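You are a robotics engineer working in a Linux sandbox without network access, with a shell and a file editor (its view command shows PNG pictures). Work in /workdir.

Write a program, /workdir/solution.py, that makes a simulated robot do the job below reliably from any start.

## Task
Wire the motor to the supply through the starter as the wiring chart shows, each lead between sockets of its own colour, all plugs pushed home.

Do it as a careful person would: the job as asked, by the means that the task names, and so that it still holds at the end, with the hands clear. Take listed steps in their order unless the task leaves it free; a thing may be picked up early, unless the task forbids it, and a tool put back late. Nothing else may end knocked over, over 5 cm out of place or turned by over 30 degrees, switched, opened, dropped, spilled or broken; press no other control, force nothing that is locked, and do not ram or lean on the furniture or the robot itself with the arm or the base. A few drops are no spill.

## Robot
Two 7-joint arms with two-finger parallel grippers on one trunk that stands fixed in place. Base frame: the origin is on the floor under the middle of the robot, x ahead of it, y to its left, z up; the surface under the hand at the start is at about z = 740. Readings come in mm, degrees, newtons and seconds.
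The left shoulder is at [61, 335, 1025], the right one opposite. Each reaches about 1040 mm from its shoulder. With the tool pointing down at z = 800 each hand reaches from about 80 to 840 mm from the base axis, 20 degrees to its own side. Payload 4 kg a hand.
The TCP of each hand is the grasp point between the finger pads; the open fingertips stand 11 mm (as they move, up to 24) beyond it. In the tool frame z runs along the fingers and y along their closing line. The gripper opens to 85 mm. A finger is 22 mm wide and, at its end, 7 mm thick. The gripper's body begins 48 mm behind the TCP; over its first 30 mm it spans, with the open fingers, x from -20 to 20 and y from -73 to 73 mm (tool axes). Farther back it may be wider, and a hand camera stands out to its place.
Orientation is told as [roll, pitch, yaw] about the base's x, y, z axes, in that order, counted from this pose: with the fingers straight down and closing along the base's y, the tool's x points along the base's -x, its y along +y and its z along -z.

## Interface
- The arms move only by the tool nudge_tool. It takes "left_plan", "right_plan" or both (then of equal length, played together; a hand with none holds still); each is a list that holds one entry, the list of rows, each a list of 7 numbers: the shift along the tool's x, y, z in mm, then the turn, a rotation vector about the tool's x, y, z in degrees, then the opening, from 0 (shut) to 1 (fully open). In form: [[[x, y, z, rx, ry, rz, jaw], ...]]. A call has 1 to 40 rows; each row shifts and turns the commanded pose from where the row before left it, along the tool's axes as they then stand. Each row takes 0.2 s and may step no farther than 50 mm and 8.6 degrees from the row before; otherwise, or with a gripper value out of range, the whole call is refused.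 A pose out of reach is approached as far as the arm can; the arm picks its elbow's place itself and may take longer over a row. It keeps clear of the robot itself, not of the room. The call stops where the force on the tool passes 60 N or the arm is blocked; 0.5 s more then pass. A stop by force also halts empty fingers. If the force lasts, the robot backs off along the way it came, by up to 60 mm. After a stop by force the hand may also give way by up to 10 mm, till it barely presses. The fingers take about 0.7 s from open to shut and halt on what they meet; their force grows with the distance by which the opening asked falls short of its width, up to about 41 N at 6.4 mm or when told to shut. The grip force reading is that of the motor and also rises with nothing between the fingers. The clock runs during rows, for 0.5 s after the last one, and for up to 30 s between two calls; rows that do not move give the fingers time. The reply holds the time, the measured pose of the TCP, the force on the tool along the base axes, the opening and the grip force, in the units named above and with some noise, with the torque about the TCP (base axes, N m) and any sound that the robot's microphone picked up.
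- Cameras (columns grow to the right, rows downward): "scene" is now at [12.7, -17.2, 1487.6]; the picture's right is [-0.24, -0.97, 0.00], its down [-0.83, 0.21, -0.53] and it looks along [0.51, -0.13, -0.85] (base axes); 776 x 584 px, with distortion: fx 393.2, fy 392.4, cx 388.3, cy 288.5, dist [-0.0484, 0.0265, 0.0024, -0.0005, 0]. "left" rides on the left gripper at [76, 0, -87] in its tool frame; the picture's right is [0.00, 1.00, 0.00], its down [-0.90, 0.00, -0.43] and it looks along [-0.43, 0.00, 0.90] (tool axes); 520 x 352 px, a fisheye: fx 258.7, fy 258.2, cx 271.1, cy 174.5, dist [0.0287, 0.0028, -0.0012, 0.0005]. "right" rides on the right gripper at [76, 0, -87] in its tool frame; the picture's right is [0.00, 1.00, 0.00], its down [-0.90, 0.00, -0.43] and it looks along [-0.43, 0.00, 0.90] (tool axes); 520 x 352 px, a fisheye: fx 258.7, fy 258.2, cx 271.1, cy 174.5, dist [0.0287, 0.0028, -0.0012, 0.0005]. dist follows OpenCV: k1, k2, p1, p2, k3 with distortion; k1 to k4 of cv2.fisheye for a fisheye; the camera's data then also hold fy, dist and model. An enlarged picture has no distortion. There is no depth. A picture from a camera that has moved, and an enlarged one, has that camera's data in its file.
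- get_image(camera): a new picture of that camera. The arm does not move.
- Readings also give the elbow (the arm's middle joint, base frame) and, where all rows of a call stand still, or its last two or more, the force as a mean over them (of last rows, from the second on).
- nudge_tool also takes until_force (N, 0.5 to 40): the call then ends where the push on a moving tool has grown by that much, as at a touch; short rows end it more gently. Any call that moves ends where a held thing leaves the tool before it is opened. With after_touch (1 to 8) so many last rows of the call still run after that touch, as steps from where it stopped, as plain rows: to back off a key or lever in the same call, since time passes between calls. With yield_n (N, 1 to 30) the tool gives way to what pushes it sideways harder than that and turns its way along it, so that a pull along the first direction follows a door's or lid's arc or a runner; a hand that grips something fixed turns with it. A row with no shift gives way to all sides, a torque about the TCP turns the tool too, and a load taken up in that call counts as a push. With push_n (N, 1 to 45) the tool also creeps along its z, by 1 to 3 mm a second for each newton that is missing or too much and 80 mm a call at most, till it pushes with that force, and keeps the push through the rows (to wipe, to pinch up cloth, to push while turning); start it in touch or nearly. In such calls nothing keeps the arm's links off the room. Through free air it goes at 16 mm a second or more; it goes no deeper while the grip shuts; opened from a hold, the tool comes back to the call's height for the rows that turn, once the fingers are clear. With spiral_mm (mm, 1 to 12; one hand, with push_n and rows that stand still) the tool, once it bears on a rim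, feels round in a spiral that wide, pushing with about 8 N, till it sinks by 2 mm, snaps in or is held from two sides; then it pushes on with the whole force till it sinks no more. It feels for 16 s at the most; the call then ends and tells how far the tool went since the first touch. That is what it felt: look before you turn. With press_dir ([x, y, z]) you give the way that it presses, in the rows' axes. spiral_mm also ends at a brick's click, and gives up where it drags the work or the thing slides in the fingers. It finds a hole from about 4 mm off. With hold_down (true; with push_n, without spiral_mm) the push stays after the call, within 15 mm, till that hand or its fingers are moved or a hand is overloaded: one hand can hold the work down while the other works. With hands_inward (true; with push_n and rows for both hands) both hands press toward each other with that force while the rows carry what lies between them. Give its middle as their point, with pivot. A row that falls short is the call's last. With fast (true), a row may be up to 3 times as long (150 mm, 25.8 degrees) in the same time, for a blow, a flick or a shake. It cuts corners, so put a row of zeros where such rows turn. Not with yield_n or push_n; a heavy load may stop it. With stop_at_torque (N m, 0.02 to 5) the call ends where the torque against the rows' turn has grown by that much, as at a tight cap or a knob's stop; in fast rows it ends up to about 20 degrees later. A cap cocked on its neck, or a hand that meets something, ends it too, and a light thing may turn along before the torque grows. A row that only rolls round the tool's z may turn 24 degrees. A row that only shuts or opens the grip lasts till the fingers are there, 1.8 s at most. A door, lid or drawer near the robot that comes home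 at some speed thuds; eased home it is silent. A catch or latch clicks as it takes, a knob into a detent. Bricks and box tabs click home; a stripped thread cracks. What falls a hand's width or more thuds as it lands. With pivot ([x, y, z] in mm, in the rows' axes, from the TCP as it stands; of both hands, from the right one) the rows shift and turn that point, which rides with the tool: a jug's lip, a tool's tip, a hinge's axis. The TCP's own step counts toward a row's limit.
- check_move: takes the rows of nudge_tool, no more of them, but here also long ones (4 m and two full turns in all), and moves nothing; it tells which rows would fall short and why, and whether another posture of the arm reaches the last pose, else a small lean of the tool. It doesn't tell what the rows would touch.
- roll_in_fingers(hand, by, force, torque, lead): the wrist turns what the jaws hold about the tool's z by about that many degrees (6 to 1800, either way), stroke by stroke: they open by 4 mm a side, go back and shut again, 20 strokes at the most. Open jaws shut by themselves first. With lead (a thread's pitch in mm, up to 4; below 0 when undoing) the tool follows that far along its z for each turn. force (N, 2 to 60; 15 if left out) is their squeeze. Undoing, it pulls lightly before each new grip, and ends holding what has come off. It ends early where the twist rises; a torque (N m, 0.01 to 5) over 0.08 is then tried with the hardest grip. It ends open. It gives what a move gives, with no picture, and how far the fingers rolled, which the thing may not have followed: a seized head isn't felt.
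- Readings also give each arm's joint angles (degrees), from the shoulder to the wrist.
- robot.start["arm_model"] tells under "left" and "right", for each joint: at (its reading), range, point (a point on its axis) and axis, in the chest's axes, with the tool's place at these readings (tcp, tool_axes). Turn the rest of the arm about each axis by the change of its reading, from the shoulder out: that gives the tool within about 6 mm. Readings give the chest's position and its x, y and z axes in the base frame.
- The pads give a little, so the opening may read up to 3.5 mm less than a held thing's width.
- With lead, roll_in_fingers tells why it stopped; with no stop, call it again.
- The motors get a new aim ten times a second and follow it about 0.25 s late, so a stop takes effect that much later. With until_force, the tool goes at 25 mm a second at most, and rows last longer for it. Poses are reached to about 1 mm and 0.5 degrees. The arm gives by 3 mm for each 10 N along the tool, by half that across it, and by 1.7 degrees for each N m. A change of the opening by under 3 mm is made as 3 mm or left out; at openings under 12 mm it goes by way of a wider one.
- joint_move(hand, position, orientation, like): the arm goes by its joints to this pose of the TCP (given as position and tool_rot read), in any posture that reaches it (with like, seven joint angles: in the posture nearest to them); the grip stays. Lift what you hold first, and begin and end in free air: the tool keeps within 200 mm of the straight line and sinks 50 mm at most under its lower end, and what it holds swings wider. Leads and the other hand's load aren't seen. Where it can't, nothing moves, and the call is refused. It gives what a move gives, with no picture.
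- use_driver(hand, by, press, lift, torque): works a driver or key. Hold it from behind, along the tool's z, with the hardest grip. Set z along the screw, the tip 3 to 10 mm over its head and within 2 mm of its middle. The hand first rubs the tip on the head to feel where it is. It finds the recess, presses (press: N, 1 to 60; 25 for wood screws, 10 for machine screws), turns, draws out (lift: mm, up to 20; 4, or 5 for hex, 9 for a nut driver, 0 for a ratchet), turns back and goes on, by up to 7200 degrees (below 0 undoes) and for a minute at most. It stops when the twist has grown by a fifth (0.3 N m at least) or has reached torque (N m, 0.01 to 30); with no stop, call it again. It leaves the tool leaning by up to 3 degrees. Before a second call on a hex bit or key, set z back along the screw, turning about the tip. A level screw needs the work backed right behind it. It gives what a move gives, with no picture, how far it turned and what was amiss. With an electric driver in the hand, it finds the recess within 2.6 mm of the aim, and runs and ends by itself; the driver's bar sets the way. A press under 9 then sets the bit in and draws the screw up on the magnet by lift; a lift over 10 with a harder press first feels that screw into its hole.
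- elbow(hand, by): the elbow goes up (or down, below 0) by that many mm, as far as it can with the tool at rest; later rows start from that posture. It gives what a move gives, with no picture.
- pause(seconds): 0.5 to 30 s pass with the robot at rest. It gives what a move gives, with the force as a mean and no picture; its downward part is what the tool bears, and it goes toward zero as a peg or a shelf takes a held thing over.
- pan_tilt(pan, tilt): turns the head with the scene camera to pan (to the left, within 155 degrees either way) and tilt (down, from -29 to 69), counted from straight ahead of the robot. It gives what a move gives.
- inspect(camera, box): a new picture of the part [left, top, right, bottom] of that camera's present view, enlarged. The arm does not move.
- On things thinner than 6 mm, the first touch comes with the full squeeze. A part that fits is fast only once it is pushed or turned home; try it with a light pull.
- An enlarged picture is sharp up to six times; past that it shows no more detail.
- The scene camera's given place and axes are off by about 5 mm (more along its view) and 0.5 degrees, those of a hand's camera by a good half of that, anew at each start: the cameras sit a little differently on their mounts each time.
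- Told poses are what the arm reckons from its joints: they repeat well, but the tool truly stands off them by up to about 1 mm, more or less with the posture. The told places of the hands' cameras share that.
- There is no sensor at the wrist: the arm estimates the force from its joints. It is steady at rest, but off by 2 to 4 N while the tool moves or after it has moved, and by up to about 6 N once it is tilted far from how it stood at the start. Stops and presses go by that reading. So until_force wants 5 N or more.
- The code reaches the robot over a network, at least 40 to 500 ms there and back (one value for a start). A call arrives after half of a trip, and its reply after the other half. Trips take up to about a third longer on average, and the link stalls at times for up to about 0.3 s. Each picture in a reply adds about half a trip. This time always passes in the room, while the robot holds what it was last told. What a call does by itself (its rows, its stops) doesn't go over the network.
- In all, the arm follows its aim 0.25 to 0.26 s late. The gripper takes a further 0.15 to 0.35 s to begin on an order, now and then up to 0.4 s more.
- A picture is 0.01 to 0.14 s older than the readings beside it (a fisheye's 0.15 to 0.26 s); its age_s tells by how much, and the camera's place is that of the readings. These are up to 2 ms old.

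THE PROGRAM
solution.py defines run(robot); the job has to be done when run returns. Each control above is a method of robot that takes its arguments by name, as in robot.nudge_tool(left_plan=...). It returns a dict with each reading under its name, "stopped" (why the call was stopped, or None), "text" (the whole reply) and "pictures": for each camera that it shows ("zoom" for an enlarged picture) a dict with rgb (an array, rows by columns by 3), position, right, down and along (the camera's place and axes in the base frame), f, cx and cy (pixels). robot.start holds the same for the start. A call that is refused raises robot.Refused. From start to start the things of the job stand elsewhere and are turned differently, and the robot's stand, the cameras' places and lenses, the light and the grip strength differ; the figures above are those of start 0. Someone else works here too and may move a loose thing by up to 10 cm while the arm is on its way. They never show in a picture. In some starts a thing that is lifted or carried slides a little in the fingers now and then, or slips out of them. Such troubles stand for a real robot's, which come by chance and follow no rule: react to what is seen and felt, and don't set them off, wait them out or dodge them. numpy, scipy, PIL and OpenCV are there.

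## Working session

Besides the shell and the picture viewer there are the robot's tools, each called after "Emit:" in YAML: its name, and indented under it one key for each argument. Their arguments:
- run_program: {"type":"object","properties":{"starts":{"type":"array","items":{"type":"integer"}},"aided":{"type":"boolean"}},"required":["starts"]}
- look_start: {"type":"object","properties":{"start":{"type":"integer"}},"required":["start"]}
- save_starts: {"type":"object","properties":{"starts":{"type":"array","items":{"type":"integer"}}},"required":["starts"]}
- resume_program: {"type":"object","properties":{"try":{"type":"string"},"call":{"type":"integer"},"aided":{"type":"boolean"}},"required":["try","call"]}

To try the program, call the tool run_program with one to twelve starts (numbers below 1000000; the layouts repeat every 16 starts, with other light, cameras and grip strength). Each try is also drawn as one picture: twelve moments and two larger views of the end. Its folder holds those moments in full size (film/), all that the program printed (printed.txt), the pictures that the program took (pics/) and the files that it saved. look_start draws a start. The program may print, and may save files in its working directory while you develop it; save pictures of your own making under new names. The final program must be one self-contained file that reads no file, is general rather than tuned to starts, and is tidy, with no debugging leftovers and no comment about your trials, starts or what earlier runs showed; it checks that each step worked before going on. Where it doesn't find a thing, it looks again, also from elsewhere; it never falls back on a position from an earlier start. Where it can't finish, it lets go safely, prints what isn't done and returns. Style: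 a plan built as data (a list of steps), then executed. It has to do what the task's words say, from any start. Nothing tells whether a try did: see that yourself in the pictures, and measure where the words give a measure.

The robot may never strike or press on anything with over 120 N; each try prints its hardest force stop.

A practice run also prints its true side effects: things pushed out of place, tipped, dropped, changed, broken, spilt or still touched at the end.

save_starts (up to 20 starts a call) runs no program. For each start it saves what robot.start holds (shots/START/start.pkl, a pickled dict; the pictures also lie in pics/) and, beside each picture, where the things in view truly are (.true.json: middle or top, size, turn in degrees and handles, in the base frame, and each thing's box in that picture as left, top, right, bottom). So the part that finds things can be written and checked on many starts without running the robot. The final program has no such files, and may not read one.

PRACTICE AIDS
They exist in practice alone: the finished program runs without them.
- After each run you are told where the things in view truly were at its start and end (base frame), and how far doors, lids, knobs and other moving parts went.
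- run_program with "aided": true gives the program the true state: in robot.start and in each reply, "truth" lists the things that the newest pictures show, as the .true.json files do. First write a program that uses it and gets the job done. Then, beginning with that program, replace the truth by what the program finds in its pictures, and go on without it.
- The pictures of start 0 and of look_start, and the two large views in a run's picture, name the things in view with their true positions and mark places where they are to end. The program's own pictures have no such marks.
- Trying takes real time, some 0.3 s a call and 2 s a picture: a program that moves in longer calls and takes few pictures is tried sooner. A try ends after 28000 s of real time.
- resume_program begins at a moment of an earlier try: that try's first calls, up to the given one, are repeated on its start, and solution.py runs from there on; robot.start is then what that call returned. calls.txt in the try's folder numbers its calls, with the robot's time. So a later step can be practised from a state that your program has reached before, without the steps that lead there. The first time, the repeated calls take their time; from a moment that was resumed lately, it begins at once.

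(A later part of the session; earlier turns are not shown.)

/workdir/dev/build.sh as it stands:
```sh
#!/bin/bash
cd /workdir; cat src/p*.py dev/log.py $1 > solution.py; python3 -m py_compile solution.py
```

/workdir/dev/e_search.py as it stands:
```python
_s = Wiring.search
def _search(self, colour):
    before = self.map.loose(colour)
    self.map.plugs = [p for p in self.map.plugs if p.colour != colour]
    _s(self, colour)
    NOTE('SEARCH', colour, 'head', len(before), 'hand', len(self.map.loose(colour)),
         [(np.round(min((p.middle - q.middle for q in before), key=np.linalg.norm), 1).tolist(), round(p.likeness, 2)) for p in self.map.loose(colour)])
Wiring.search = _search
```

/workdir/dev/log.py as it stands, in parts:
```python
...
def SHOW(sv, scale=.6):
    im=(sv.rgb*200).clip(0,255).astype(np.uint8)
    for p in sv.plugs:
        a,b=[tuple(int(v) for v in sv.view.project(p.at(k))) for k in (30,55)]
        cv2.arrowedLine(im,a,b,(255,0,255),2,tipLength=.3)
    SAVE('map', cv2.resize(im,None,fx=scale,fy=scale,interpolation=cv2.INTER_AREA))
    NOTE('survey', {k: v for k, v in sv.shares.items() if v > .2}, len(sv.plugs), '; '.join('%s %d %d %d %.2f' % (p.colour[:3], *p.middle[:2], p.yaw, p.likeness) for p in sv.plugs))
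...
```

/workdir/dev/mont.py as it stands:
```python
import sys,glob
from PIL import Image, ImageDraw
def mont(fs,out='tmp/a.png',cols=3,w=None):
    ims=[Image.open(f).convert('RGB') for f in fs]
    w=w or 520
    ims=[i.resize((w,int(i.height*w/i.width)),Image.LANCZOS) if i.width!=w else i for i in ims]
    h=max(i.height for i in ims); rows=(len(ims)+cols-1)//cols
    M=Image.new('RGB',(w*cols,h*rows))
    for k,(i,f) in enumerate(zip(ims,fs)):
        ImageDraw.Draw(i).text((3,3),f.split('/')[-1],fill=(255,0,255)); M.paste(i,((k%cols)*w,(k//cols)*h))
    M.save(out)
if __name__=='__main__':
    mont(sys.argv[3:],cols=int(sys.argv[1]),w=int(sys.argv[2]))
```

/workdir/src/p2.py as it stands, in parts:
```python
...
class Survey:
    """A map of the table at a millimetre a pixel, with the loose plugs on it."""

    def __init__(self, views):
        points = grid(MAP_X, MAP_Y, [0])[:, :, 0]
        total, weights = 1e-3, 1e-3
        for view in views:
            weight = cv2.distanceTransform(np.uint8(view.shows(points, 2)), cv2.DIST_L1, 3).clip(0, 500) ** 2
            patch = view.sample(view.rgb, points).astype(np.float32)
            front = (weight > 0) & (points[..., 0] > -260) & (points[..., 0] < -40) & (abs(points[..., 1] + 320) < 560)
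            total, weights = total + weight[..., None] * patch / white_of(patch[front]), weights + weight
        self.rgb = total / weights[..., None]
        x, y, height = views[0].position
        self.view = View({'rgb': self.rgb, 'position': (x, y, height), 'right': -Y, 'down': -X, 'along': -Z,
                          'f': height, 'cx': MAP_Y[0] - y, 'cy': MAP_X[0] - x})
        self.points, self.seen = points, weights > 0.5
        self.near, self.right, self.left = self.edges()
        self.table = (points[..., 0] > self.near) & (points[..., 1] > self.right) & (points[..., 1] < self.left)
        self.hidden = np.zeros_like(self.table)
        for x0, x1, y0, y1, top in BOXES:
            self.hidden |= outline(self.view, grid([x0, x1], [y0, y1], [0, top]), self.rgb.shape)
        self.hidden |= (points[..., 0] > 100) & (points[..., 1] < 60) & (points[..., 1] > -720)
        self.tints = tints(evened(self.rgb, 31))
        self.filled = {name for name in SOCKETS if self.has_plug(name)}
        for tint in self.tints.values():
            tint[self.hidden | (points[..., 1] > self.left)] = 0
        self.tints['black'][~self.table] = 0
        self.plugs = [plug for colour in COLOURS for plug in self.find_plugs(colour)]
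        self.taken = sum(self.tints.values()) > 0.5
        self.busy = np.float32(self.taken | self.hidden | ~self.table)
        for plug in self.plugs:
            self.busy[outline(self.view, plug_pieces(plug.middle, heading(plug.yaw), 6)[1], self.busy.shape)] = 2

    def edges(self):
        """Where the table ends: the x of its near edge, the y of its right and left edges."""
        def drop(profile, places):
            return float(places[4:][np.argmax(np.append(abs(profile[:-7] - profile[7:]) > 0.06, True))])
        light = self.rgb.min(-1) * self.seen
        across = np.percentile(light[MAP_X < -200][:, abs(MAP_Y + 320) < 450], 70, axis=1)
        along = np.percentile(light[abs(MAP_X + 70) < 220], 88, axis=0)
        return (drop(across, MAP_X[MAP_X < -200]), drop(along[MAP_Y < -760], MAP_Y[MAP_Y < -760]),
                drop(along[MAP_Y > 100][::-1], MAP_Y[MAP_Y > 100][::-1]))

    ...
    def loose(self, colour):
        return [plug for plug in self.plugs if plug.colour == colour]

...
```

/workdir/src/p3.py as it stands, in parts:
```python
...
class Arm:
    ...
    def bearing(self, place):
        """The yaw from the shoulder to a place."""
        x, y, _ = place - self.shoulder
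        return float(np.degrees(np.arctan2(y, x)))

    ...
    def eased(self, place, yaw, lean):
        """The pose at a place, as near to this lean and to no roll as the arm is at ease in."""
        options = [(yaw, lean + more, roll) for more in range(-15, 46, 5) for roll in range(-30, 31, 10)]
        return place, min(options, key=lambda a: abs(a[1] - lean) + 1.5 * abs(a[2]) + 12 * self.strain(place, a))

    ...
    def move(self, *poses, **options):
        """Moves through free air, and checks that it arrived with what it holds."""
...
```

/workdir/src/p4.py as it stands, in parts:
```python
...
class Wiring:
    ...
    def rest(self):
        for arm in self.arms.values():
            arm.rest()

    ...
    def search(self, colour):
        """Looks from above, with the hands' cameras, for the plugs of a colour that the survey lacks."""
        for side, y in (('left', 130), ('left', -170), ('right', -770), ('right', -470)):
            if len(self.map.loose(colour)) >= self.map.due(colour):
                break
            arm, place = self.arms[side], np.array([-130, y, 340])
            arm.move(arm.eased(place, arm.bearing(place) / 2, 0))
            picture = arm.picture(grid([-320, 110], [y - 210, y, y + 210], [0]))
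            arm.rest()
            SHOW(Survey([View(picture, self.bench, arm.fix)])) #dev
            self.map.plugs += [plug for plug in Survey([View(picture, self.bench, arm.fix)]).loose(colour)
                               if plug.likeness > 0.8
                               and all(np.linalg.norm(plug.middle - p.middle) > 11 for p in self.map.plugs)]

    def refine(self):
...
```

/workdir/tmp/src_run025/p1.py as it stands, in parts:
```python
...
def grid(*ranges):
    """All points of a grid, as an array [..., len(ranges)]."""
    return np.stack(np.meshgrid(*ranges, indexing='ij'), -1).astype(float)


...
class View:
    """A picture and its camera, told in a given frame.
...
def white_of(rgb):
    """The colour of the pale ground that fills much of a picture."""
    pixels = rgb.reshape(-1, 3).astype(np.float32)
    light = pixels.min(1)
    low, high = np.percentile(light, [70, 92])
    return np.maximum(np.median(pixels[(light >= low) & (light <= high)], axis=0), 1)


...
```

View /workdir/tmp/a.png

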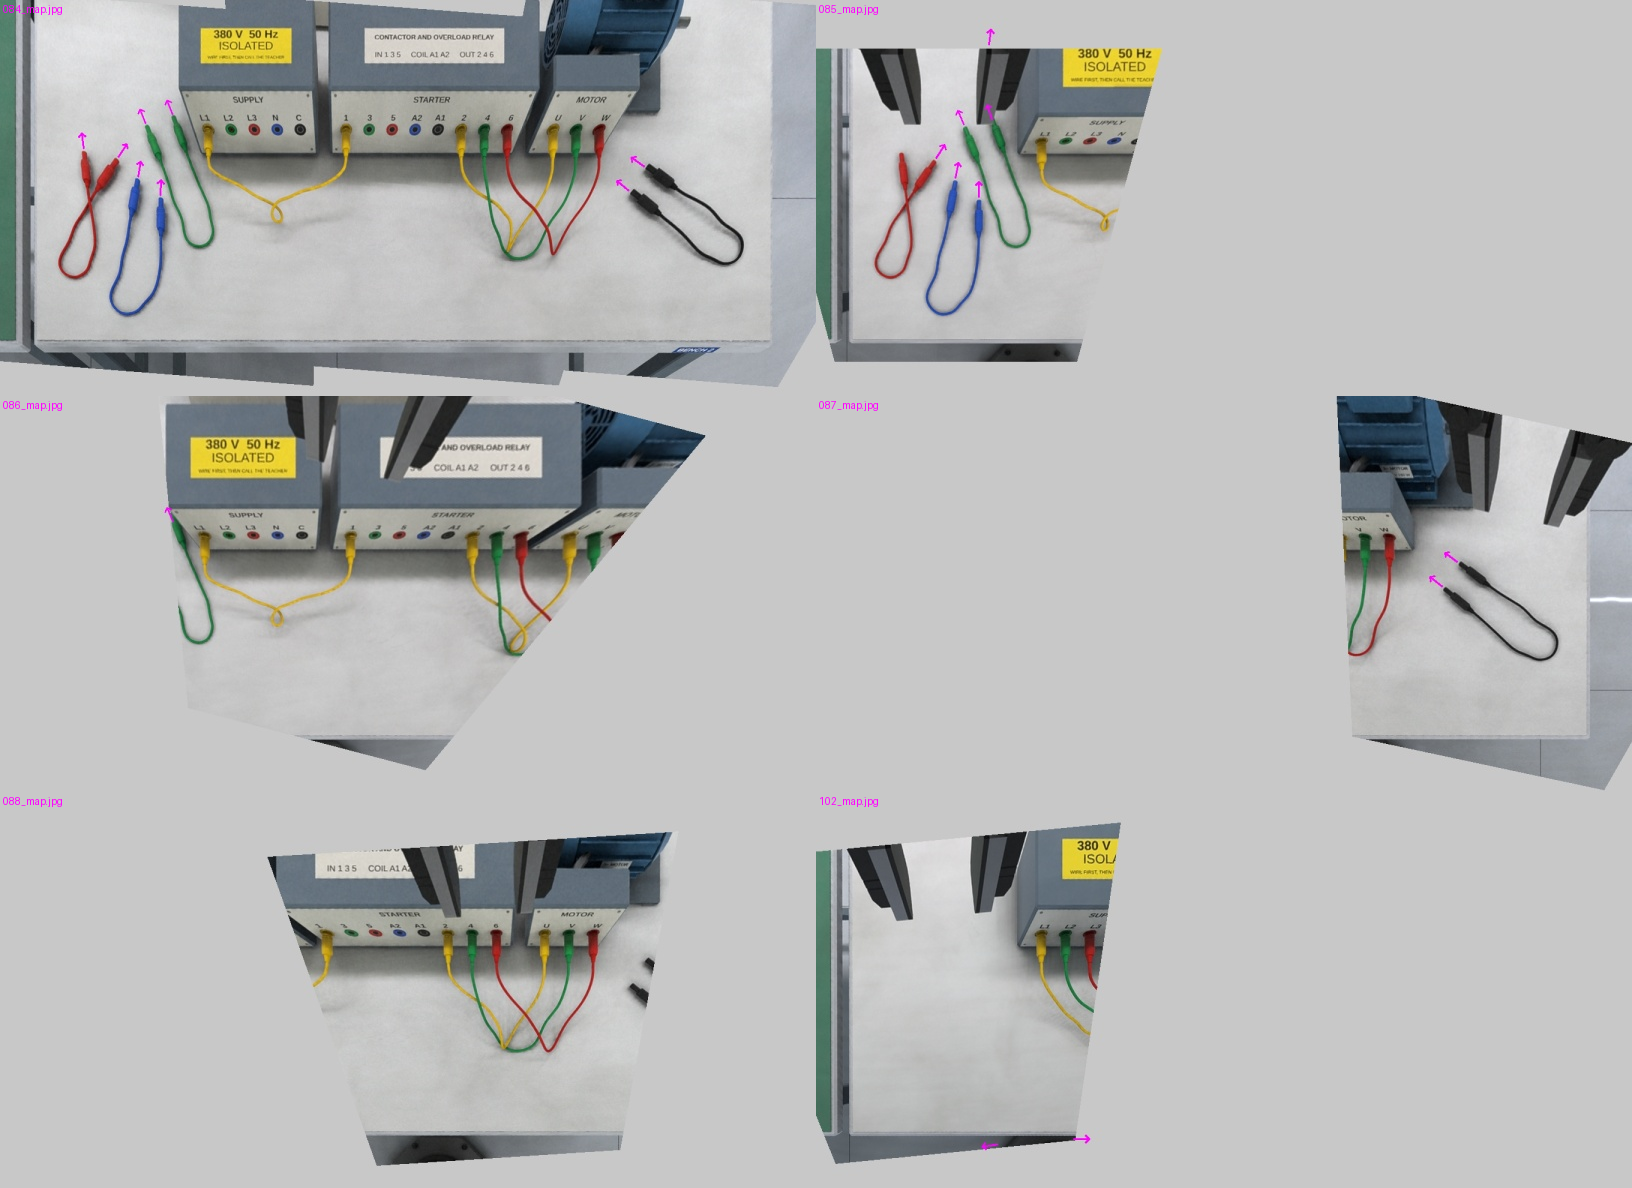

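```bash
cd /workdir && python3 - <<'E'
def sub(f,a,b):
    s=open(f).read(); assert s.count(a)==1,(f,a,s.count(a)); open(f,'w').write(s.replace(a,b))
sub('src/p2.py',"    def __init__(self, views):\n","    def __init__(self, views, edges=None):\n")
sub('src/p2.py',"        self.near, self.right, self.left = self.edges()\n","        self.near, self.right, self.left = self.edges = edges or self.find_edges()\n")
sub('src/p2.py',"    def edges(self):\n","    def find_edges(self):\n")
sub('src/p4.py','''            arm, place = self.arms[side], np.array([-130, y, 340])
            arm.move(arm.eased(place, arm.bearing(place) / 2, 0))
            picture = arm.picture(grid([-320, 110], [y - 210, y, y + 210], [0]))
            arm.rest()
            SHOW(Survey([View(picture, self.bench, arm.fix)])) #dev
            self.map.plugs += [plug for plug in Survey([View(picture, self.bench, arm.fix)]).loose(colour)
                               if plug.likeness > 0.8
                               and all(np.linalg.norm(plug.middle - p.middle) > 11 for p in self.map.plugs)]
''','''            arm, place = self.arms[side], np.array([-100, y, 340])
            arm.move(arm.eased(place, arm.bearing(place) / 2, 5))
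            view = View(arm.picture(grid([-320, 110], [y - 210, y, y + 210], [0])), self.bench, arm.fix)
            arm.rest()
            SHOW(Survey([view], self.map.edges)) #dev
            for plug in Survey([view], self.map.edges).loose(colour):
                if plug.likeness > 0.85 and all(np.linalg.norm(plug.middle - p.middle) > 11 for p in self.map.plugs):
                    self.map.plugs.append(plug)
''')
E
dev/build.sh dev/e_search.py
```

```text
(no output)
```

Emit:
run_program:
  starts: [40,43]

```text
start 40: the program ran to its end; ended at 1763 s after 1007 calls; force stops 0; side effects: none; picture: runs/028_start40/film.png
truly, at the start (base frame, mm): yellow lead middle [495.0, -90.0, 743.0]; yellow plug middle [604.0, -46.0, 747.0], turned -79.0 degrees; yellow plug middle [612.0, -91.0, 747.0], turned -79.0 degrees; green lead middle [633.0, 245.0, 743.0]; green plug middle [733.0, 305.0, 747.0], turned -70.0 degrees; green plug middle [749.0, 262.0, 747.0], turned -70.0 degrees; red lead middle [512.0, -286.0, 744.0]; red plug middle [613.0, -229.0, 747.0], turned -70.0 degrees; red plug middle [629.0, -271.0, 747.0], turned -73.0 degrees; blue lead middle [560.0, 142.0, 745.0]; blue plug middle [679.0, 169.0, 747.0], turned -85.0 degrees; blue plug middle [670.0, 131.0, 747.0], turned -81.0 degrees; black lead middle [455.0, -487.0, 743.0]; black plug middle [560.0, -434.0, 747.0], turned -75.0 degrees; black plug middle [572.0, -479.0, 747.0], turned -75.0 degrees; yellow lead middle [473.0, -304.0, 743.0]
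truly, at the end (base frame, mm): yellow lead middle [608.0, -278.0, 770.0]; yellow plug middle [706.0, -338.0, 785.0], turned 91.0 degrees; yellow plug middle [706.0, -194.0, 785.0], turned -90.0 degrees; green lead middle [608.0, 56.0, 775.0]; green plug middle [706.0, 166.0, 785.0], turned -90.0 degrees; green plug middle [706.0, -50.0, 785.0], turned -90.0 degrees; red lead middle [598.0, -330.0, 777.0]; red plug middle [706.0, -266.0, 785.0], turned -90.0 degrees; red plug middle [706.0, -410.0, 785.0], turned -90.0 degrees; blue lead middle [615.0, -16.0, 769.0]; blue plug middle [706.0, -122.0, 785.0], turned -91.0 degrees; blue plug middle [706.0, 94.0, 785.0], turned -90.0 degrees; black lead middle [608.0, -51.0, 778.0]; black plug middle [706.0, 58.0, 785.0], turned -90.0 degrees; black plug middle [706.0, -158.0, 785.0], turned -90.0 degrees; yellow lead middle [612.0, 95.0, 767.0]
4 to V: something is in the way of the fingers; looking again
L2 to 3: the green plug has slid in the fingers; looking again
C to A1: the black plug has slid in the fingers; looking again
All eight leads are plugged in and home.

start 43: the program ran to its end; ended at 1541 s after 981 calls; force stops 0; side effects: none; picture: runs/028_start43/film.png
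truly, at the start (base frame, mm): yellow lead middle [523.0, 11.0, 743.0]; yellow plug middle [625.0, 65.0, 747.0], turned -74.0 degrees; yellow plug middle [640.0, 23.0, 747.0], turned -73.0 degrees; green lead middle [487.0, 316.0, 743.0]; green plug middle [579.0, 388.0, 747.0], turned -63.0 degrees; green plug middle [600.0, 347.0, 747.0], turned -63.0 degrees; red lead middle [466.0, -137.0, 743.0]; red plug middle [580.0, -111.0, 747.0], turned -88.0 degrees; red plug middle [581.0, -157.0, 747.0], turned -88.0 degrees; blue lead middle [384.0, 168.0, 743.0]; blue plug middle [481.0, 232.0, 747.0], turned -68.0 degrees; blue plug middle [499.0, 189.0, 747.0], turned -68.0 degrees; black lead middle [542.0, -405.0, 743.0]; black plug middle [656.0, -382.0, 747.0], turned -90.0 degrees; black plug middle [657.0, -428.0, 747.0], turned -90.0 degrees; yellow lead middle [514.0, -278.0, 743.0]
truly, at the end (base frame, mm): yellow lead middle [561.0, 198.0, 768.0]; yellow plug middle [656.0, 86.0, 785.0], turned -91.0 degrees; yellow plug middle [657.0, 302.0, 785.0], turned 90.0 degrees; green lead middle [562.0, 151.0, 774.0]; green plug middle [656.0, 266.0, 785.0], turned -89.0 degrees; green plug middle [655.0, 50.0, 785.0], turned -91.0 degrees; red lead middle [549.0, -238.0, 765.0]; red plug middle [656.0, -166.0, 785.0], turned -90.0 degrees; red plug middle [656.0, -310.0, 785.0], turned -90.0 degrees; blue lead middle [560.0, 87.0, 766.0]; blue plug middle [656.0, 194.0, 785.0], turned -90.0 degrees; blue plug middle [656.0, -22.0, 785.0], turned -90.0 degrees; black lead middle [561.0, 44.0, 770.0]; black plug middle [656.0, 158.0, 785.0], turned -91.0 degrees; black plug middle [656.0, -58.0, 785.0], turned -90.0 degrees; yellow lead middle [554.0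, -158.0, 761.0]
C to A1: the black plug has slid in the fingers; looking again
C to A1: no plug is seen in socket C; looking again
C to A1: the black plug has slid in the fingers; looking again
C to A1: the black plug has slid in the fingers; looking again
All eight leads are plugged in and home.
```

```bash
cd /workdir && python3 dev/ins.py runs/028_start* | cut -c1-200 | grep -E '==|bla|!!'; grep -nE -B5 '^TROUBLE' runs/028_start43/log.txt | cut -c1-230; grep -nE -B4 '^TROUBLE the' runs/028_start40/log.txt | cut -c1-230; grep -E '^SEARCH' runs/028_start4*/log.txt | awk '$4!=$6' | cut -c1-200
```

```text
== runs/028_start40
r gre a-11 t0 l22: !!mething is in the way of the fingers
r bla a-11 t0 l15:
l gre a-7 t-28 l22: |3#91 f(-4.2,-0.) !!e green plug has slid in the fingers
r bla a-11 t0 l22: |C#105 f(-3.8,12.) !!e black plug has slid in the fingers
r bla a-11 t0 l15: |A1#109 f(-0.7,-0.) T10. snap(-20.) P17.8 GA1:-1.
l bla a-11 t0 l15: |C#114 f(3.6,2.7) T11.3 snap(-17.9) P18.1 GC:-1.2 GL1:-0.3 GL2:-1.3 GL3:-0.6 GN:-0.6 GC:-1.1 G1:-0.5 G3:-0.2 G5:-1. GA2:-0.5 GA1:-0.9 G2:-0.5 G4:-1. G6:-0.5 GU:-0.5 GV:-1.1 GW:-0.7
== runs/028_start43
r bla a-17 t0 l22: |C#87 f(-10.9,20.) !!e black plug has slid in the fingers
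l bla a-11 t0 l15: |C#91 f(2.7,-20.5) T8. P17.3 GC:16. !!no plug is seen in socket C
r bla a-11 t0 l15: |A1#96 f(2.4,-3.) T9.5 snap(-22.8) P17.4 GA1:-1.1
l bla a-11 t0 l15: |C#101 f(-10.1,3.6) !!e black plug has slid in the fingers
l bla a-17 t0 l15: |C#105 f(-4.7,17.4) !!e black plug has slid in the fingers
l bla a-11 t0 l15: |C#109 f(0.6,0.5) T7.4 S12. snap(-14.4) P16.9 GC:0.1 GL1:0. GL2:0.4 GL3:-0.4 GN:0.3 GC:0.3 G1:0. G3:0.2 G5:-0.1 GA2:0.6 GA1:-0.6 G2:-0.5 G4:0.1 G6:-0.9 GU:0.6 GV:-1.6 GW:-1.3
817-  t1155.2 r go 12 [ -92.3 -144.7  115.2] [ 0. 22.  0.] rot [ 0.  -0.4  0.3] e [-2.3 -0.7  0.6] F [0.1 1.  0.6] w 13.6 31.1 j [ 34  62 -44  59  63  68 100]
818-  t1157.0 r go 6 [ -92.1 -144.7   65.2] [ 0. 22.  0.] rot [-0.1 -0.4  0.2] e [-2.1 -0.7  0.6] F [0.5 2.5 0.7] w 13.6 31.3 j [ 34  65 -44  61  67  64  96]
819-  fit [-10.9  -0.2  20.   -1.2]
820-saved 87 held
821-  sight C 0.08 [0.  0.2 0.2]
822:TROUBLE the black plug has slid in the fingers
--
879-  t1244.8 l go 4 [ -15.2 -145.2  123.7] [ 0. -5.  0.] rot [ 0.2 -0.2  0.1] e [-0.3 -0.7  0.5] F [ 0.2 -0.5  1. ] w 23.7 0.0 j [ -3  65 -57  53  47  86 141]
880-  t1246.0 l go 3 [ -28.6 -143.8  125.1] [ 0. 10.  0.] rot [ 0.3 -0.1  0.1] e [-0.3  0.2  0.1] F [-0.1 -0.   1.1] w 23.7 0.1 j [ -9  55 -56  78  55  64 126]
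881-  fit [-16.1  -2.9   0.5   4.1]
882-saved 92 held
883-  gap C [16.   2.9  0. ] 0.38
884:TROUBLE no plug is seen in socket C
--
961-  t1356.7 l go 12 [ -80.9 -144.1  111.9] [ 0. 15.  0.] rot [ 0.   0.3 -0.1] e [ 0.5 -0.1 -1.1] F [-0.4  1.4 -0.6] w 12.8 30.6 j [-13  52 -60  96  66  58 110]
962-  t1358.5 l go 6 [ -82.2 -144.2   61.9] [ 0. 15.  0.] rot [ 0.   0.3 -0. ] e [-0.8 -0.2 -1.1] F [-0.   0.6  2.4] w 12.8 31.3 j [-11  56 -57  98  72  53 105]
963-  fit [-10.1   0.4   3.6  -0.9]
964-saved 101 held
965-  sight C 0.1 [0.  0.6 0.5]
966:TROUBLE the black plug has slid in the fingers
--
997-  t1402.0 l go 9 [ -87.2 -144.2  115.9] [ 0. 15.  0.] rot [-0.   0.1  0.3] e [ 0.2 -0.2 -1.1] F [ 0.9  0.4 -0.6] w 13.1 30.3 j [-13  51 -61  97  65  57 109]
998-  t1403.8 l go 6 [ -87.9 -144.9   66.5] [ 0. 15.  0.] rot [-0.   0.1  0.3] e [-0.5 -0.9 -0.5] F [-0.7  1.   0.5] w 13.1 30.8 j [-11  55 -56  99  71  52 104]
999-  fit [-4.7 -0.1 17.4 -1.2]
1000-saved 105 held
1001-  sight C 0.06 [0.  0.2 0.6]
1002:TROUBLE the black plug has slid in the fingers
830-  t1333.5 l go 6 [ -80.1 -251.5   64.3] [ 0. 22.  0.] rot [ 0.2 -0.  -0.3] e [-0.2  0.5  0.2] F [ 0.1 -0.   0.5] w 13.7 34.9 j [ 18  64 -49  70  72  60 100]
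831-  fit [-4.2  0.4 -0.  -0.5]
832-saved 91 held
833-  sight 3 0.08 [0.  0.7 0.5]
834:TROUBLE the green plug has slid in the fingers
--
967-  t1540.4 r go 6 [ -86.3 -144.3   62.5] [ 0. 22.  0.] rot [-0.2 -0.   0.2] e [-2.3 -0.3 -1.9] F [-1.7  0.8  1.7] w 13.7 34.4 j [ 17  66 -55  70  77  64  98]
968-  fit [-3.8 -0.  12.  -0.8]
969-saved 105 held
970-  sight C 0.05 [0.  0.7 0.9]
971:TROUBLE the black plug has slid in the fingers
runs/028_start43/log.txt:SEARCH black head 1 hand 2 [([1.5, 2.3, 0.0], 0.99), ([129.3, 179.6, 0.0], 0.89)]
```

```bash
cd /workdir && python3 dev/mont.py 3 520 runs/028_start43/{087,091,092,101,105}_held.jpg runs/028_start40/105_held.jpg && cp tmp/a.png tmp/b.png; sed -n 805,884p runs/028_start43/log.txt | cut -c1-210 | grep -v '^survey'; ls runs/028_start43/*map.jpg | tail -22 | tr '\n' ' '
```

```text
  check right 12 every row is in reach
chosen 34.37 ['C', array([-188.8, -358.3,    0. ])]
pick right black [  -6.3 -684.2    7. ] 0.79 -17.0 0.0 22 4.88
  t1134.2 r go 9 [ -30.9 -684.4  115.5] [ 0.8 22.   0. ] rot [-0.   0.2 -0.3] e [-0.2  0.2  0.1] F [1.5 1.4 1.9] w 24.0 0.1 j [-43  53 -63  99  72  47 131]
  seen [-0.7  0.7  0. ] -0.2 1.0
  t1136.4 r go 1 [ -31.8 -683.5   80.3] [ 0.6 22.   0. ] rot [ 0.  -0.2  0.3] e [-0.4  0.3 -0.1] F [0.7 1.4 0.9] w 24.0 0.0 j [-41  55 -59 102  77  42 127]
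  t1139.4 r go 12 [ -30.9 -683.5   26.3] [ 0.6 22.   0. ] rot [ 0.  -0.2  0.3] e [0.5 0.3 0.9] F [-0.2  1.1  3.3] w 24.0 0.1 j [-39  60 -54 103  86  38 119]
  t1141.0 r grip [ -31.  -683.3   26.6] [ 0.6 22.   0. ] rot [ 0.  -0.3  0.3] e [0.4 0.5 1.2] F [-0.3  1.2  4.2] w 13.6 31.3 j [-39  60 -54 103  86  38 119]
  t1142.3 r go 3 [ -31.7 -683.5   76.6] [ 0.6 22.   0. ] rot [ 0.  -0.2  0.3] e [-0.3  0.3  1.2] F [-0.5  1.1  0.5] w 13.6 31.1 j [-41  56 -59 102  78  42 126]
  t1145.7 r go 14 [ -95.9 -688.4  450.7] [-5.6 35.   0. ] rot [-0.1  0.2  0.4] e [-0.7 -0.5  0.7] F [ 0.3  0.9 -0.6] w 13.6 30.7 j [-70  27 -98  86  46  68 147]
  t1148.9 r go 13 [-153.6 -333.4  450.5] [34.1 35.   0. ] rot [0.1 0.  0.5] e [-2.1 -0.4  0.5] F [-0.7  0.5 -0.1] w 13.6 31.2 j [-22  27 -89  82  44  66 149]
  t1152.0 r go 12 [-152.9 -333.4  395.7] [34.1 35.   0. ] rot [0.1 0.  0.4] e [-1.4 -0.4  0.7] F [1.2 2.  0.5] w 13.6 31.0 j [-23  28 -86  91  47  58 145]
  t1155.2 r go 12 [ -92.3 -144.7  115.2] [ 0. 22.  0.] rot [ 0.  -0.4  0.3] e [-2.3 -0.7  0.6] F [0.1 1.  0.6] w 13.6 31.1 j [ 34  62 -44  59  63  68 100]
  t1157.0 r go 6 [ -92.1 -144.7   65.2] [ 0. 22.  0.] rot [-0.1 -0.4  0.2] e [-2.1 -0.7  0.6] F [0.5 2.5 0.7] w 13.6 31.3 j [ 34  65 -44  61  67  64  96]
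  fit [-10.9  -0.2  20.   -1.2]
saved 87 held
  sight C 0.08 [0.  0.2 0.2]
TROUBLE the black plug has slid in the fingers
  t1158.9 r go 1 [ -92.1 -144.5   65.4] [ 0. 22.  0.] rot [ 0.   0.2 -0.2] e [-0.   0.2  0.2] F [0.4 2.3 0.9] w 13.6 30.7 j [ 33  65 -44  61  66  64  96]
  t1160.2 r go 3 [ -92.1 -144.6  110.5] [ 0. 22.  0.] rot [ 0.   0.2 -0.2] e [-0.   0.1  0.5] F [0.6 1.7 0.4] w 13.6 30.6 j [ 33  62 -45  59  64  68  99]
  t1161.8 r go 5 [-193.1 -144.5  106.1] [ 0. 12.  0.] rot [-0.1  0.1 -0.2] e [0.7 0.2 1.3] F [0.8 1.4 1.1] w 13.6 30.9 j [ 33  60 -50  67  57  71  95]
  t1165.6 r go 16 [-194.4 -143.8   28.6] [ 0. 12.  0.] rot [-0.1  0.  -0.1] e [-0.6  0.9  0.8] F [0.6 1.8 3.7] w 13.6 30.7 j [ 34  65 -46  70  60  63  90]
  t1167.0 r grip [-194.3 -144.    28.5] [ 0. 12.  0.] rot [-0.1  0.1 -0.1] e [-0.5  0.7  0.7] F [0.8 1.5 2.4] w 25.9 0.0 j [ 34  65 -46  70  60  63  90]
  t1168.8 r go 6 [-194.2 -144.4  171.1] [ 0. 12.  0.] rot [ 0.   0.1 -0.1] e [-0.4  0.3  1.1] F [0.8 2.4 0.2] w 25.9 0.0 j [ 34  55 -52  62  53  77  99]
  t1174.7 r rest [-183.5 -781.9  379.9] [-20.  20.   0.] rot [0. 0. 0.] e [0. 0. 0.] F [0.5 1.2 0.4] w 25.9 0.0 j [-82  28 -95  91  39  75 145]
saved 88 map
CONNECT ('C', 'A1') ['C', 'A1']
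  t1178.0 l go 4 [-100.3  131.   340.4] [5.5 5.  0. ] rot [ 0.  -0.1  0.1] e [-0.3  1.   0.4] F [-0.6  0.1  1.1] w 24.0 0.1 j [-46  43 -78  67  44  94 155]
  t1182.2 l rest [-185.6  177.7  380.6] [20. 20.  0.] rot [0. 0. 0.] e [0. 0. 0.] F [ 0.3 -0.2  0.7] w 24.0 0.1 j [-81  29 -95  91  40  76 145]
saved 89 map
  t1186.1 l go 9 [ -99.8 -168.9  340.3] [-10.9   5.    0. ] rot [-0.  -0.   0.2] e [0.2 1.1 0.3] F [-0.4  0.6  1.5] w 24.0 0.1 j [ -7  43 -71  61  44  95 142]
  t1191.9 l rest [-186.3  178.5  380.3] [20. 20.  0.] rot [0. 0. 0.] e [0. 0. 0.] F [-0.4  0.8 -0.1] w 24.0 0.0 j [-81  29 -96  91  40  75 145]
saved 90 map
SEARCH black head 2 hand 2 [([-7.9, -2.5, 0.0], 1.0), ([3.2, -0.8, 0.0], 1.0)]
  check left 12 every row is in reach
chosen 11.65 ['C', array([-157.8, -372.7,    0. ])]
pick left black [-175.7 -146.4    7. ] 9.12 -11.0 0.0 15 0.25
  t1196.3 l go 12 [-190.  -149.5  114.5] [ 9.1 15.   0. ] rot [-0.   0.   0.1] e [ 1.4 -0.5 -0.5] F [ 1.   1.4 -0.3] w 24.0 0.0 j [ -8  40 -55 113  63  49  87]
  seen [9.2 1.  0. ] 0.13 1.0
  t1198.2 l go 1 [-183.1 -148.7   79.9] [ 9.3 15.   0. ] rot [0.1 0.1 0. ] e [-0.9 -0.8 -0.1] F [ 0.2 -0.1  1.4] w 24.0 0.0 j [ -5  44 -51 114  68  46  82]
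  t1201.2 l go 12 [-182.7 -148.3   26.5] [ 9.3 15.   0. ] rot [-0. -0.  0.] e [-0.5 -0.4  1.5] F [-0.5  1.7  5.3] w 24.0 0.0 j [ -1  49 -44 116  79  42  73]
  t1203.5 l grip [-182.8 -147.8   26.9] [ 9.3 15.   0. ] rot [-0.1 -0.1  0.2] e [-0.7  0.1  1.9] F [-0.5  0.9  7.1] w 13.1 30.8 j [ -1  49 -44 116  79  42  72]
  t1204.7 l go 3 [-182.9 -147.7   75.8] [ 9.3 15.   0. ] rot [-0.1 -0.1  0.2] e [-0.8  0.2  0.8] F [-0.   0.4 -0.6] w 13.1 30.9 j [ -5  44 -50 114  70  46  81]
  t1208.1 l go 14 [ -97.6 -161.   449.6] [-20.9  35.    0. ] rot [0.1 0.1 0.2] e [ 0.3  0.5 -0.4] F [0.8 0.3 0. ] w 13.1 30.9 j [-35  28 -90  81  46  68 147]
  t1211.1 l go 12 [-123.4 -403.6  450. ] [-42.2  35.    0. ] rot [-0.3 -0.   0.1] e [ 1.  -0.6  0. ] F [-0.1  1.6 -0.1] w 13.1 31.0 j [  8  38 -77  62  55  73 151]
  t1214.1 l go 12 [-123.1 -402.5  394.4] [-42.2  35.    0. ] rot [-0.3 -0.   0.1] e [ 1.3  0.5 -0.6] F [0.6 1.  0.1] w 13.1 31.0 j [  5  39 -76  72  56  65 146]
  t1217.3 l go 13 [ -81.8 -143.3  113.7] [ 0. 15.  0.] rot [-0.   0.4  0.2] e [-0.4  0.7 -1.2] F [-0.2  1.5  0. ] w 13.1 30.8 j [-11  49 -55  96  61  54 113]
  t1219.1 l go 6 [ -82.5 -143.7   64. ] [ 0. 15.  0.] rot [0.1 0.4 0.1] e [-1.1  0.3 -0.9] F [-0.1 -0.   0.8] w 13.1 30.8 j [ -9  53 -51  98  67  49 107]
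  fit [  2.7  -0.2 -20.5  -0.6]
saved 91 held
  sight C 0.03 [0.  0.1 0.7]
  t1221.8 l go 5 [ -40.2 -143.5   70.2] [ 0. -5.  0.] rot [-0.3 -0.  -0. ] e [-0.1 -0.  -0.5] F [-0.1  0.5  1.5] w 13.1 30.8 j [ -6  66 -56  64  48  77 136]
  t1226.0 l go 18 [ -28.  -144.1   70.8] [ 0. -5.  0.] rot [-0.2  0.3 -0.1] e [-4.9 -0.6  0.1] F [-8.5  1.1  3.3] w 13.1 30.7 j [ -4  67 -56  59  48  79 138]
  felt [ 8.  -0.8 -0.1]
  t1227.0 l go 2 [ -27.9 -144.2   71. ] [ 0. -5.  0.] rot [-0.2  0.7 -0.2] e [-6.8 -1.2 -1.2] F [-11.2   1.    1.1] w 13.1 31.0 j [ -4  68 -56  58  48  80 139]
  t1228.1 l go 2 [ -27.8 -144.2   71. ] [ 0. -5.  0.] rot [-0.2  0.9 -0.3] e [-8.7 -1.5 -0.9] F [-15.9   1.2   3.1] w 13.1 30.4 j [ -4  68 -56  58  48  80 139]
  t1229.1 l go 2 [ -27.7 -144.2   71. ] [ 0. -5.  0.] rot [-0.2  1.2 -0.4] e [-10.6  -2.1  -2.1] F [-19.4   1.1   2.7] w 13.1 31.0 j [ -4  68 -56  58  48  81 140]
  t1230.1 l go 2 [ -27.7 -144.4   71. ] [ 0. -5.  0.] rot [-0.1  1.5 -0.4] e [-12.6  -2.8  -3.1] F [-22.6   1.7   2.5] w 13.1 30.8 j [ -4  68 -56  57  47  81 140]
  t1231.1 l go 2 [ -27.6 -144.3   71.1] [ 0. -5.  0.] rot [-0.2  1.8 -0.6] e [-14.5  -3.7  -3.8] F [-25.6   0.1   1.7] w 13.1 30.6 j [ -4  68 -56  57  47  82 140]
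  t1232.1 l go 2 [ -25.8 -144.7   72. ] [ 0. -5.  0.] rot [-0.2  1.8 -0.5] e [-14.7  -3.7  -3.1] F [-25.9   1.    2.3] w 13.1 31.2 j [ -4  68 -56  56  47  82 140]
  t1233.1 l go 2 [ -25.3 -144.8   72.3] [ 0. -5.  0.] rot [-0.2  2.  -0.6] e [-16.2  -4.3  -3.4] F [-29.4   1.4   3. ] w 13.1 30.4 j [ -3  68 -56  55  47  82 141]
  t1234.1 l go 2 [ -24.3 -144.7   72.8] [ 0. -5.  0.] rot [-0.2  2.2 -0.7] e [-17.2  -4.9  -4.1] F [-30.6   0.9   2.4] w 12.8 30.3 j [ -3  69 -56  55  47  83 141]
  t1235.1 l go 2 [ -22.5 -144.9   74.5] [ 0. -5.  0.] rot [-0.3  2.2 -0.8] e [-17.4  -5.5  -3.1] F [-30.6   0.2   3.5] w 12.8 30.8 j [ -3  69 -56  54  47  83 142]
  t1236.1 l go 2 [ -18.6 -144.8   77.9] [ 0. -5.  0.] rot [-0.4  2.1 -0.8] e [-15.5  -5.2  -1.3] F [-27.4  -1.1   5.4] w 12.8 30.1 j [ -3  69 -56  53  47  84 142]
  t1237.2 l go 2 [ -18.3 -144.9   77.9] [ 0. -5.  0.] rot [-0.3  1.9 -0.4] e [-17.2  -4.   -3.8] F [-33.8   2.3   3.8] w 12.8 30.5 j [ -3  69 -55  53  47  84 142]
  t1238.2 l go 2 [ -18.2 -144.9   77.9] [ 0. -5.  0.] rot [-0.3  1.8 -0.4] e [-19.1  -5.4  -5.7] F [-35.9  -0.    0. ] w 12.8 31.3 j [ -3  68 -55  53  47  83 142]
  t1239.2 l go 2 [ -18.1 -144.9   77.9] [ 0. -5.  0.] rot [-0.2  1.6 -0.3] e [-21.   -5.   -4.5] F [-37.9   0.4   3.2] w 12.8 30.4 j [ -3  68 -55  54  47  83 142]
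  t1240.2 l go 2 [ -18.1 -145.    78.2] [ 0. -5.  0.] rot [ 0.   1.4 -0.2] e [-23.   -5.   -5.5] F [-43.   -0.4   0.3] w 12.8 31.2 j [ -3  68 -55  54  47  83 141]
  t1242.2 l go 7 [ -18.8 -144.7   78.1] [ 0. -5.  0.] rot [-0.3 -0.1 -0. ] e [-0.7  0.3 -0.1] F [-0.3 -0.2  0.3] w 12.8 30.0 j [ -4  67 -55  57  48  80 140]
  pushed [17.3 -1.4  7.4]
  t1243.4 l grip [ -18.7 -144.7   78.4] [ 0. -5.  0.] rot [-0.3 -0.1 -0. ] e [-0.6  0.3  0.2] F [-0.4 -0.1  0.6] w 23.7 0.0 j [ -4  67 -55  57  47  80 140]
  t1244.8 l go 4 [ -15.2 -145.2  123.7] [ 0. -5.  0.] rot [ 0.2 -0.2  0.1] e [-0.3 -0.7  0.5] F [ 0.2 -0.5  1. ] w 23.7 0.0 j [ -3  65 -57  53  47  86 141]
  t1246.0 l go 3 [ -28.6 -143.8  125.1] [ 0. 10.  0.] rot [ 0.3 -0.1  0.1] e [-0.3  0.2  0.1] F [-0.1 -0.   1.1] w 23.7 0.1 j [ -9  55 -56  78  55  64 126]
  fit [-16.1  -2.9   0.5   4.1]
saved 92 held
  gap C [16.   2.9  0. ] 0.38
TROUBLE no plug is seen in socket C
runs/028_start43/080_map.jpg runs/028_start43/083_map.jpg runs/028_start43/084_map.jpg runs/028_start43/085_map.jpg runs/028_start43/086_map.jpg runs/028_start43/088_map.jpg runs/028_start43/089_map.jpg runs/028_start43/090_map.jpg runs/028_start43/093_map.jpg runs/028_start43/094_map.jpg runs/028_start43/095_map.jpg runs/028_start43/098_map.jpg runs/028_start43/099_map.jpg runs/028_start43/100_map.jpg runs/028_start43/102_map.jpg runs/028_start43/103_map.jpg runs/028_start43/104_map.jpg runs/028_start43/106_map.jpg runs/028_start43/107_map.jpg runs/028_start43/108_map.jpg runs/028_start43/111_map.jpg runs/028_start43/128_map.jpg 
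```

View /workdir/tmp/b.png

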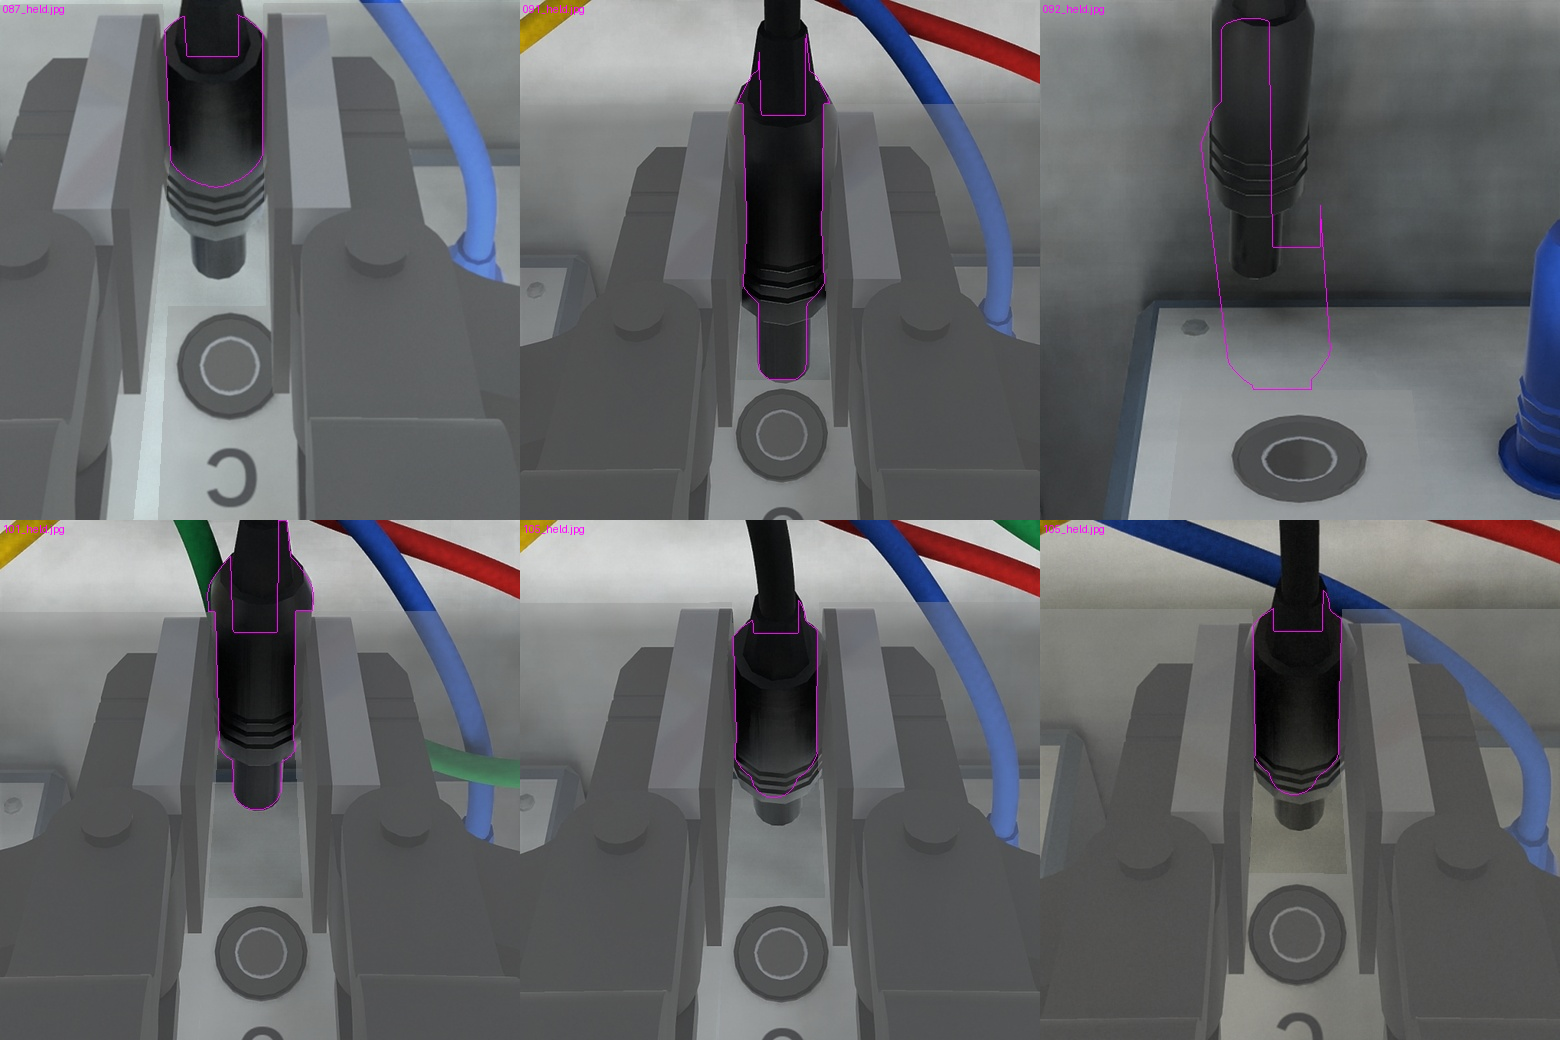

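```bash
cd /workdir && cat dev/off.py | head -30; cat > tmp/b1.py <<'E'
exec(open('dev/off.py').read())
import pickle,glob,re
def load(f):
    d,tint,ignore,middle,axis,ps=pickle.load(open(f,'rb')); v=View.__new__(View); v.__dict__=d
    return v,np.float32(tint),ignore,middle,axis,ps
fs=['runs/028_start43/fit%s.pkl'%n for n in ('087','091','105','109')]+['runs/028_start40/fit105.pkl']
ims=[]
for f in fs:
    v,t,ig,m,a,ps=load(f)
    w=white_of(v.rgb); print(f,w,v.rgb.shape)
    top=(v.rgb/w*200).clip(0,255).astype(np.uint8)
    bot=np.dstack([t*255]*3).astype(np.uint8); bot[ig]=bot[ig]//2+np.uint8([0,0,90])
    ims.append(cv2.resize(np.vstack([top,bot]),(320,720)))
cv2.imwrite('tmp/a.png',np.hstack(ims)[...,::-1])
E
python3 tmp/b1.py
```

```text
import sys,glob,json,pickle,time
import numpy as np
from PIL import Image
np.set_printoptions(precision=1, suppress=True, linewidth=160)
for f in sorted(glob.glob('/workdir/src/p*.py')): exec(compile(open(f).read(),f,'exec'),globals())
def load(path):
    path=path.replace('.png','')
    d=json.load(open(path+'.json')); d={k:(np.array(v,float) if isinstance(v,list) else v) for k,v in d.items()}
    d['rgb']=np.array(Image.open(path+'.png').convert('RGB')); return d
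def runs16():
    return [f'runs/{"011" if s<8 else "012"}_start{s}' for s in range(16)]
def tile(ims,cols,out='tmp/a.png'):
    h=max(i.shape[0] for i in ims); w=max(i.shape[1] for i in ims); rows=(len(ims)+cols-1)//cols
    M=np.zeros((h*rows,w*cols,3),np.uint8)
    for k,i in enumerate(ims):
        if i.ndim==2: i=np.dstack([i]*3)
        M[(k//cols)*h:(k//cols)*h+i.shape[0],(k%cols)*w:(k%cols)*w+i.shape[1]]=i
    Image.fromarray(M).save(out)
def draw(sv,scale=.5,extra=None):
    im=(sv.rgb*200).clip(0,255).astype(np.uint8)
    im[sv.hidden|~sv.table]=im[sv.hidden|~sv.table]*.6
    for p in sv.plugs:
        a,b=[tuple(int(v) for v in sv.view.project(p.at(k))) for k in (-25,45)]
        cv2.arrowedLine(im,a,b,(255,0,255),2,tipLength=.15); cv2.putText(im,'%d'%(p.likeness*100),(b[0]-14,b[1]-4),0,.7,(0,0,0),2)
    return cv2.resize(im,None,fx=scale,fy=scale,interpolation=cv2.INTER_AREA)
runs/028_start43/fit087.pkl [140. 149. 156.] (520, 520, 3)
runs/028_start43/fit091.pkl [116. 121. 120.] (520, 520, 3)
runs/028_start43/fit105.pkl [126. 131. 130.] (520, 520, 3)
runs/028_start43/fit109.pkl [113. 117. 116.] (520, 520, 3)
runs/028_start40/fit105.pkl [110. 111. 102.] (520, 520, 3)
```

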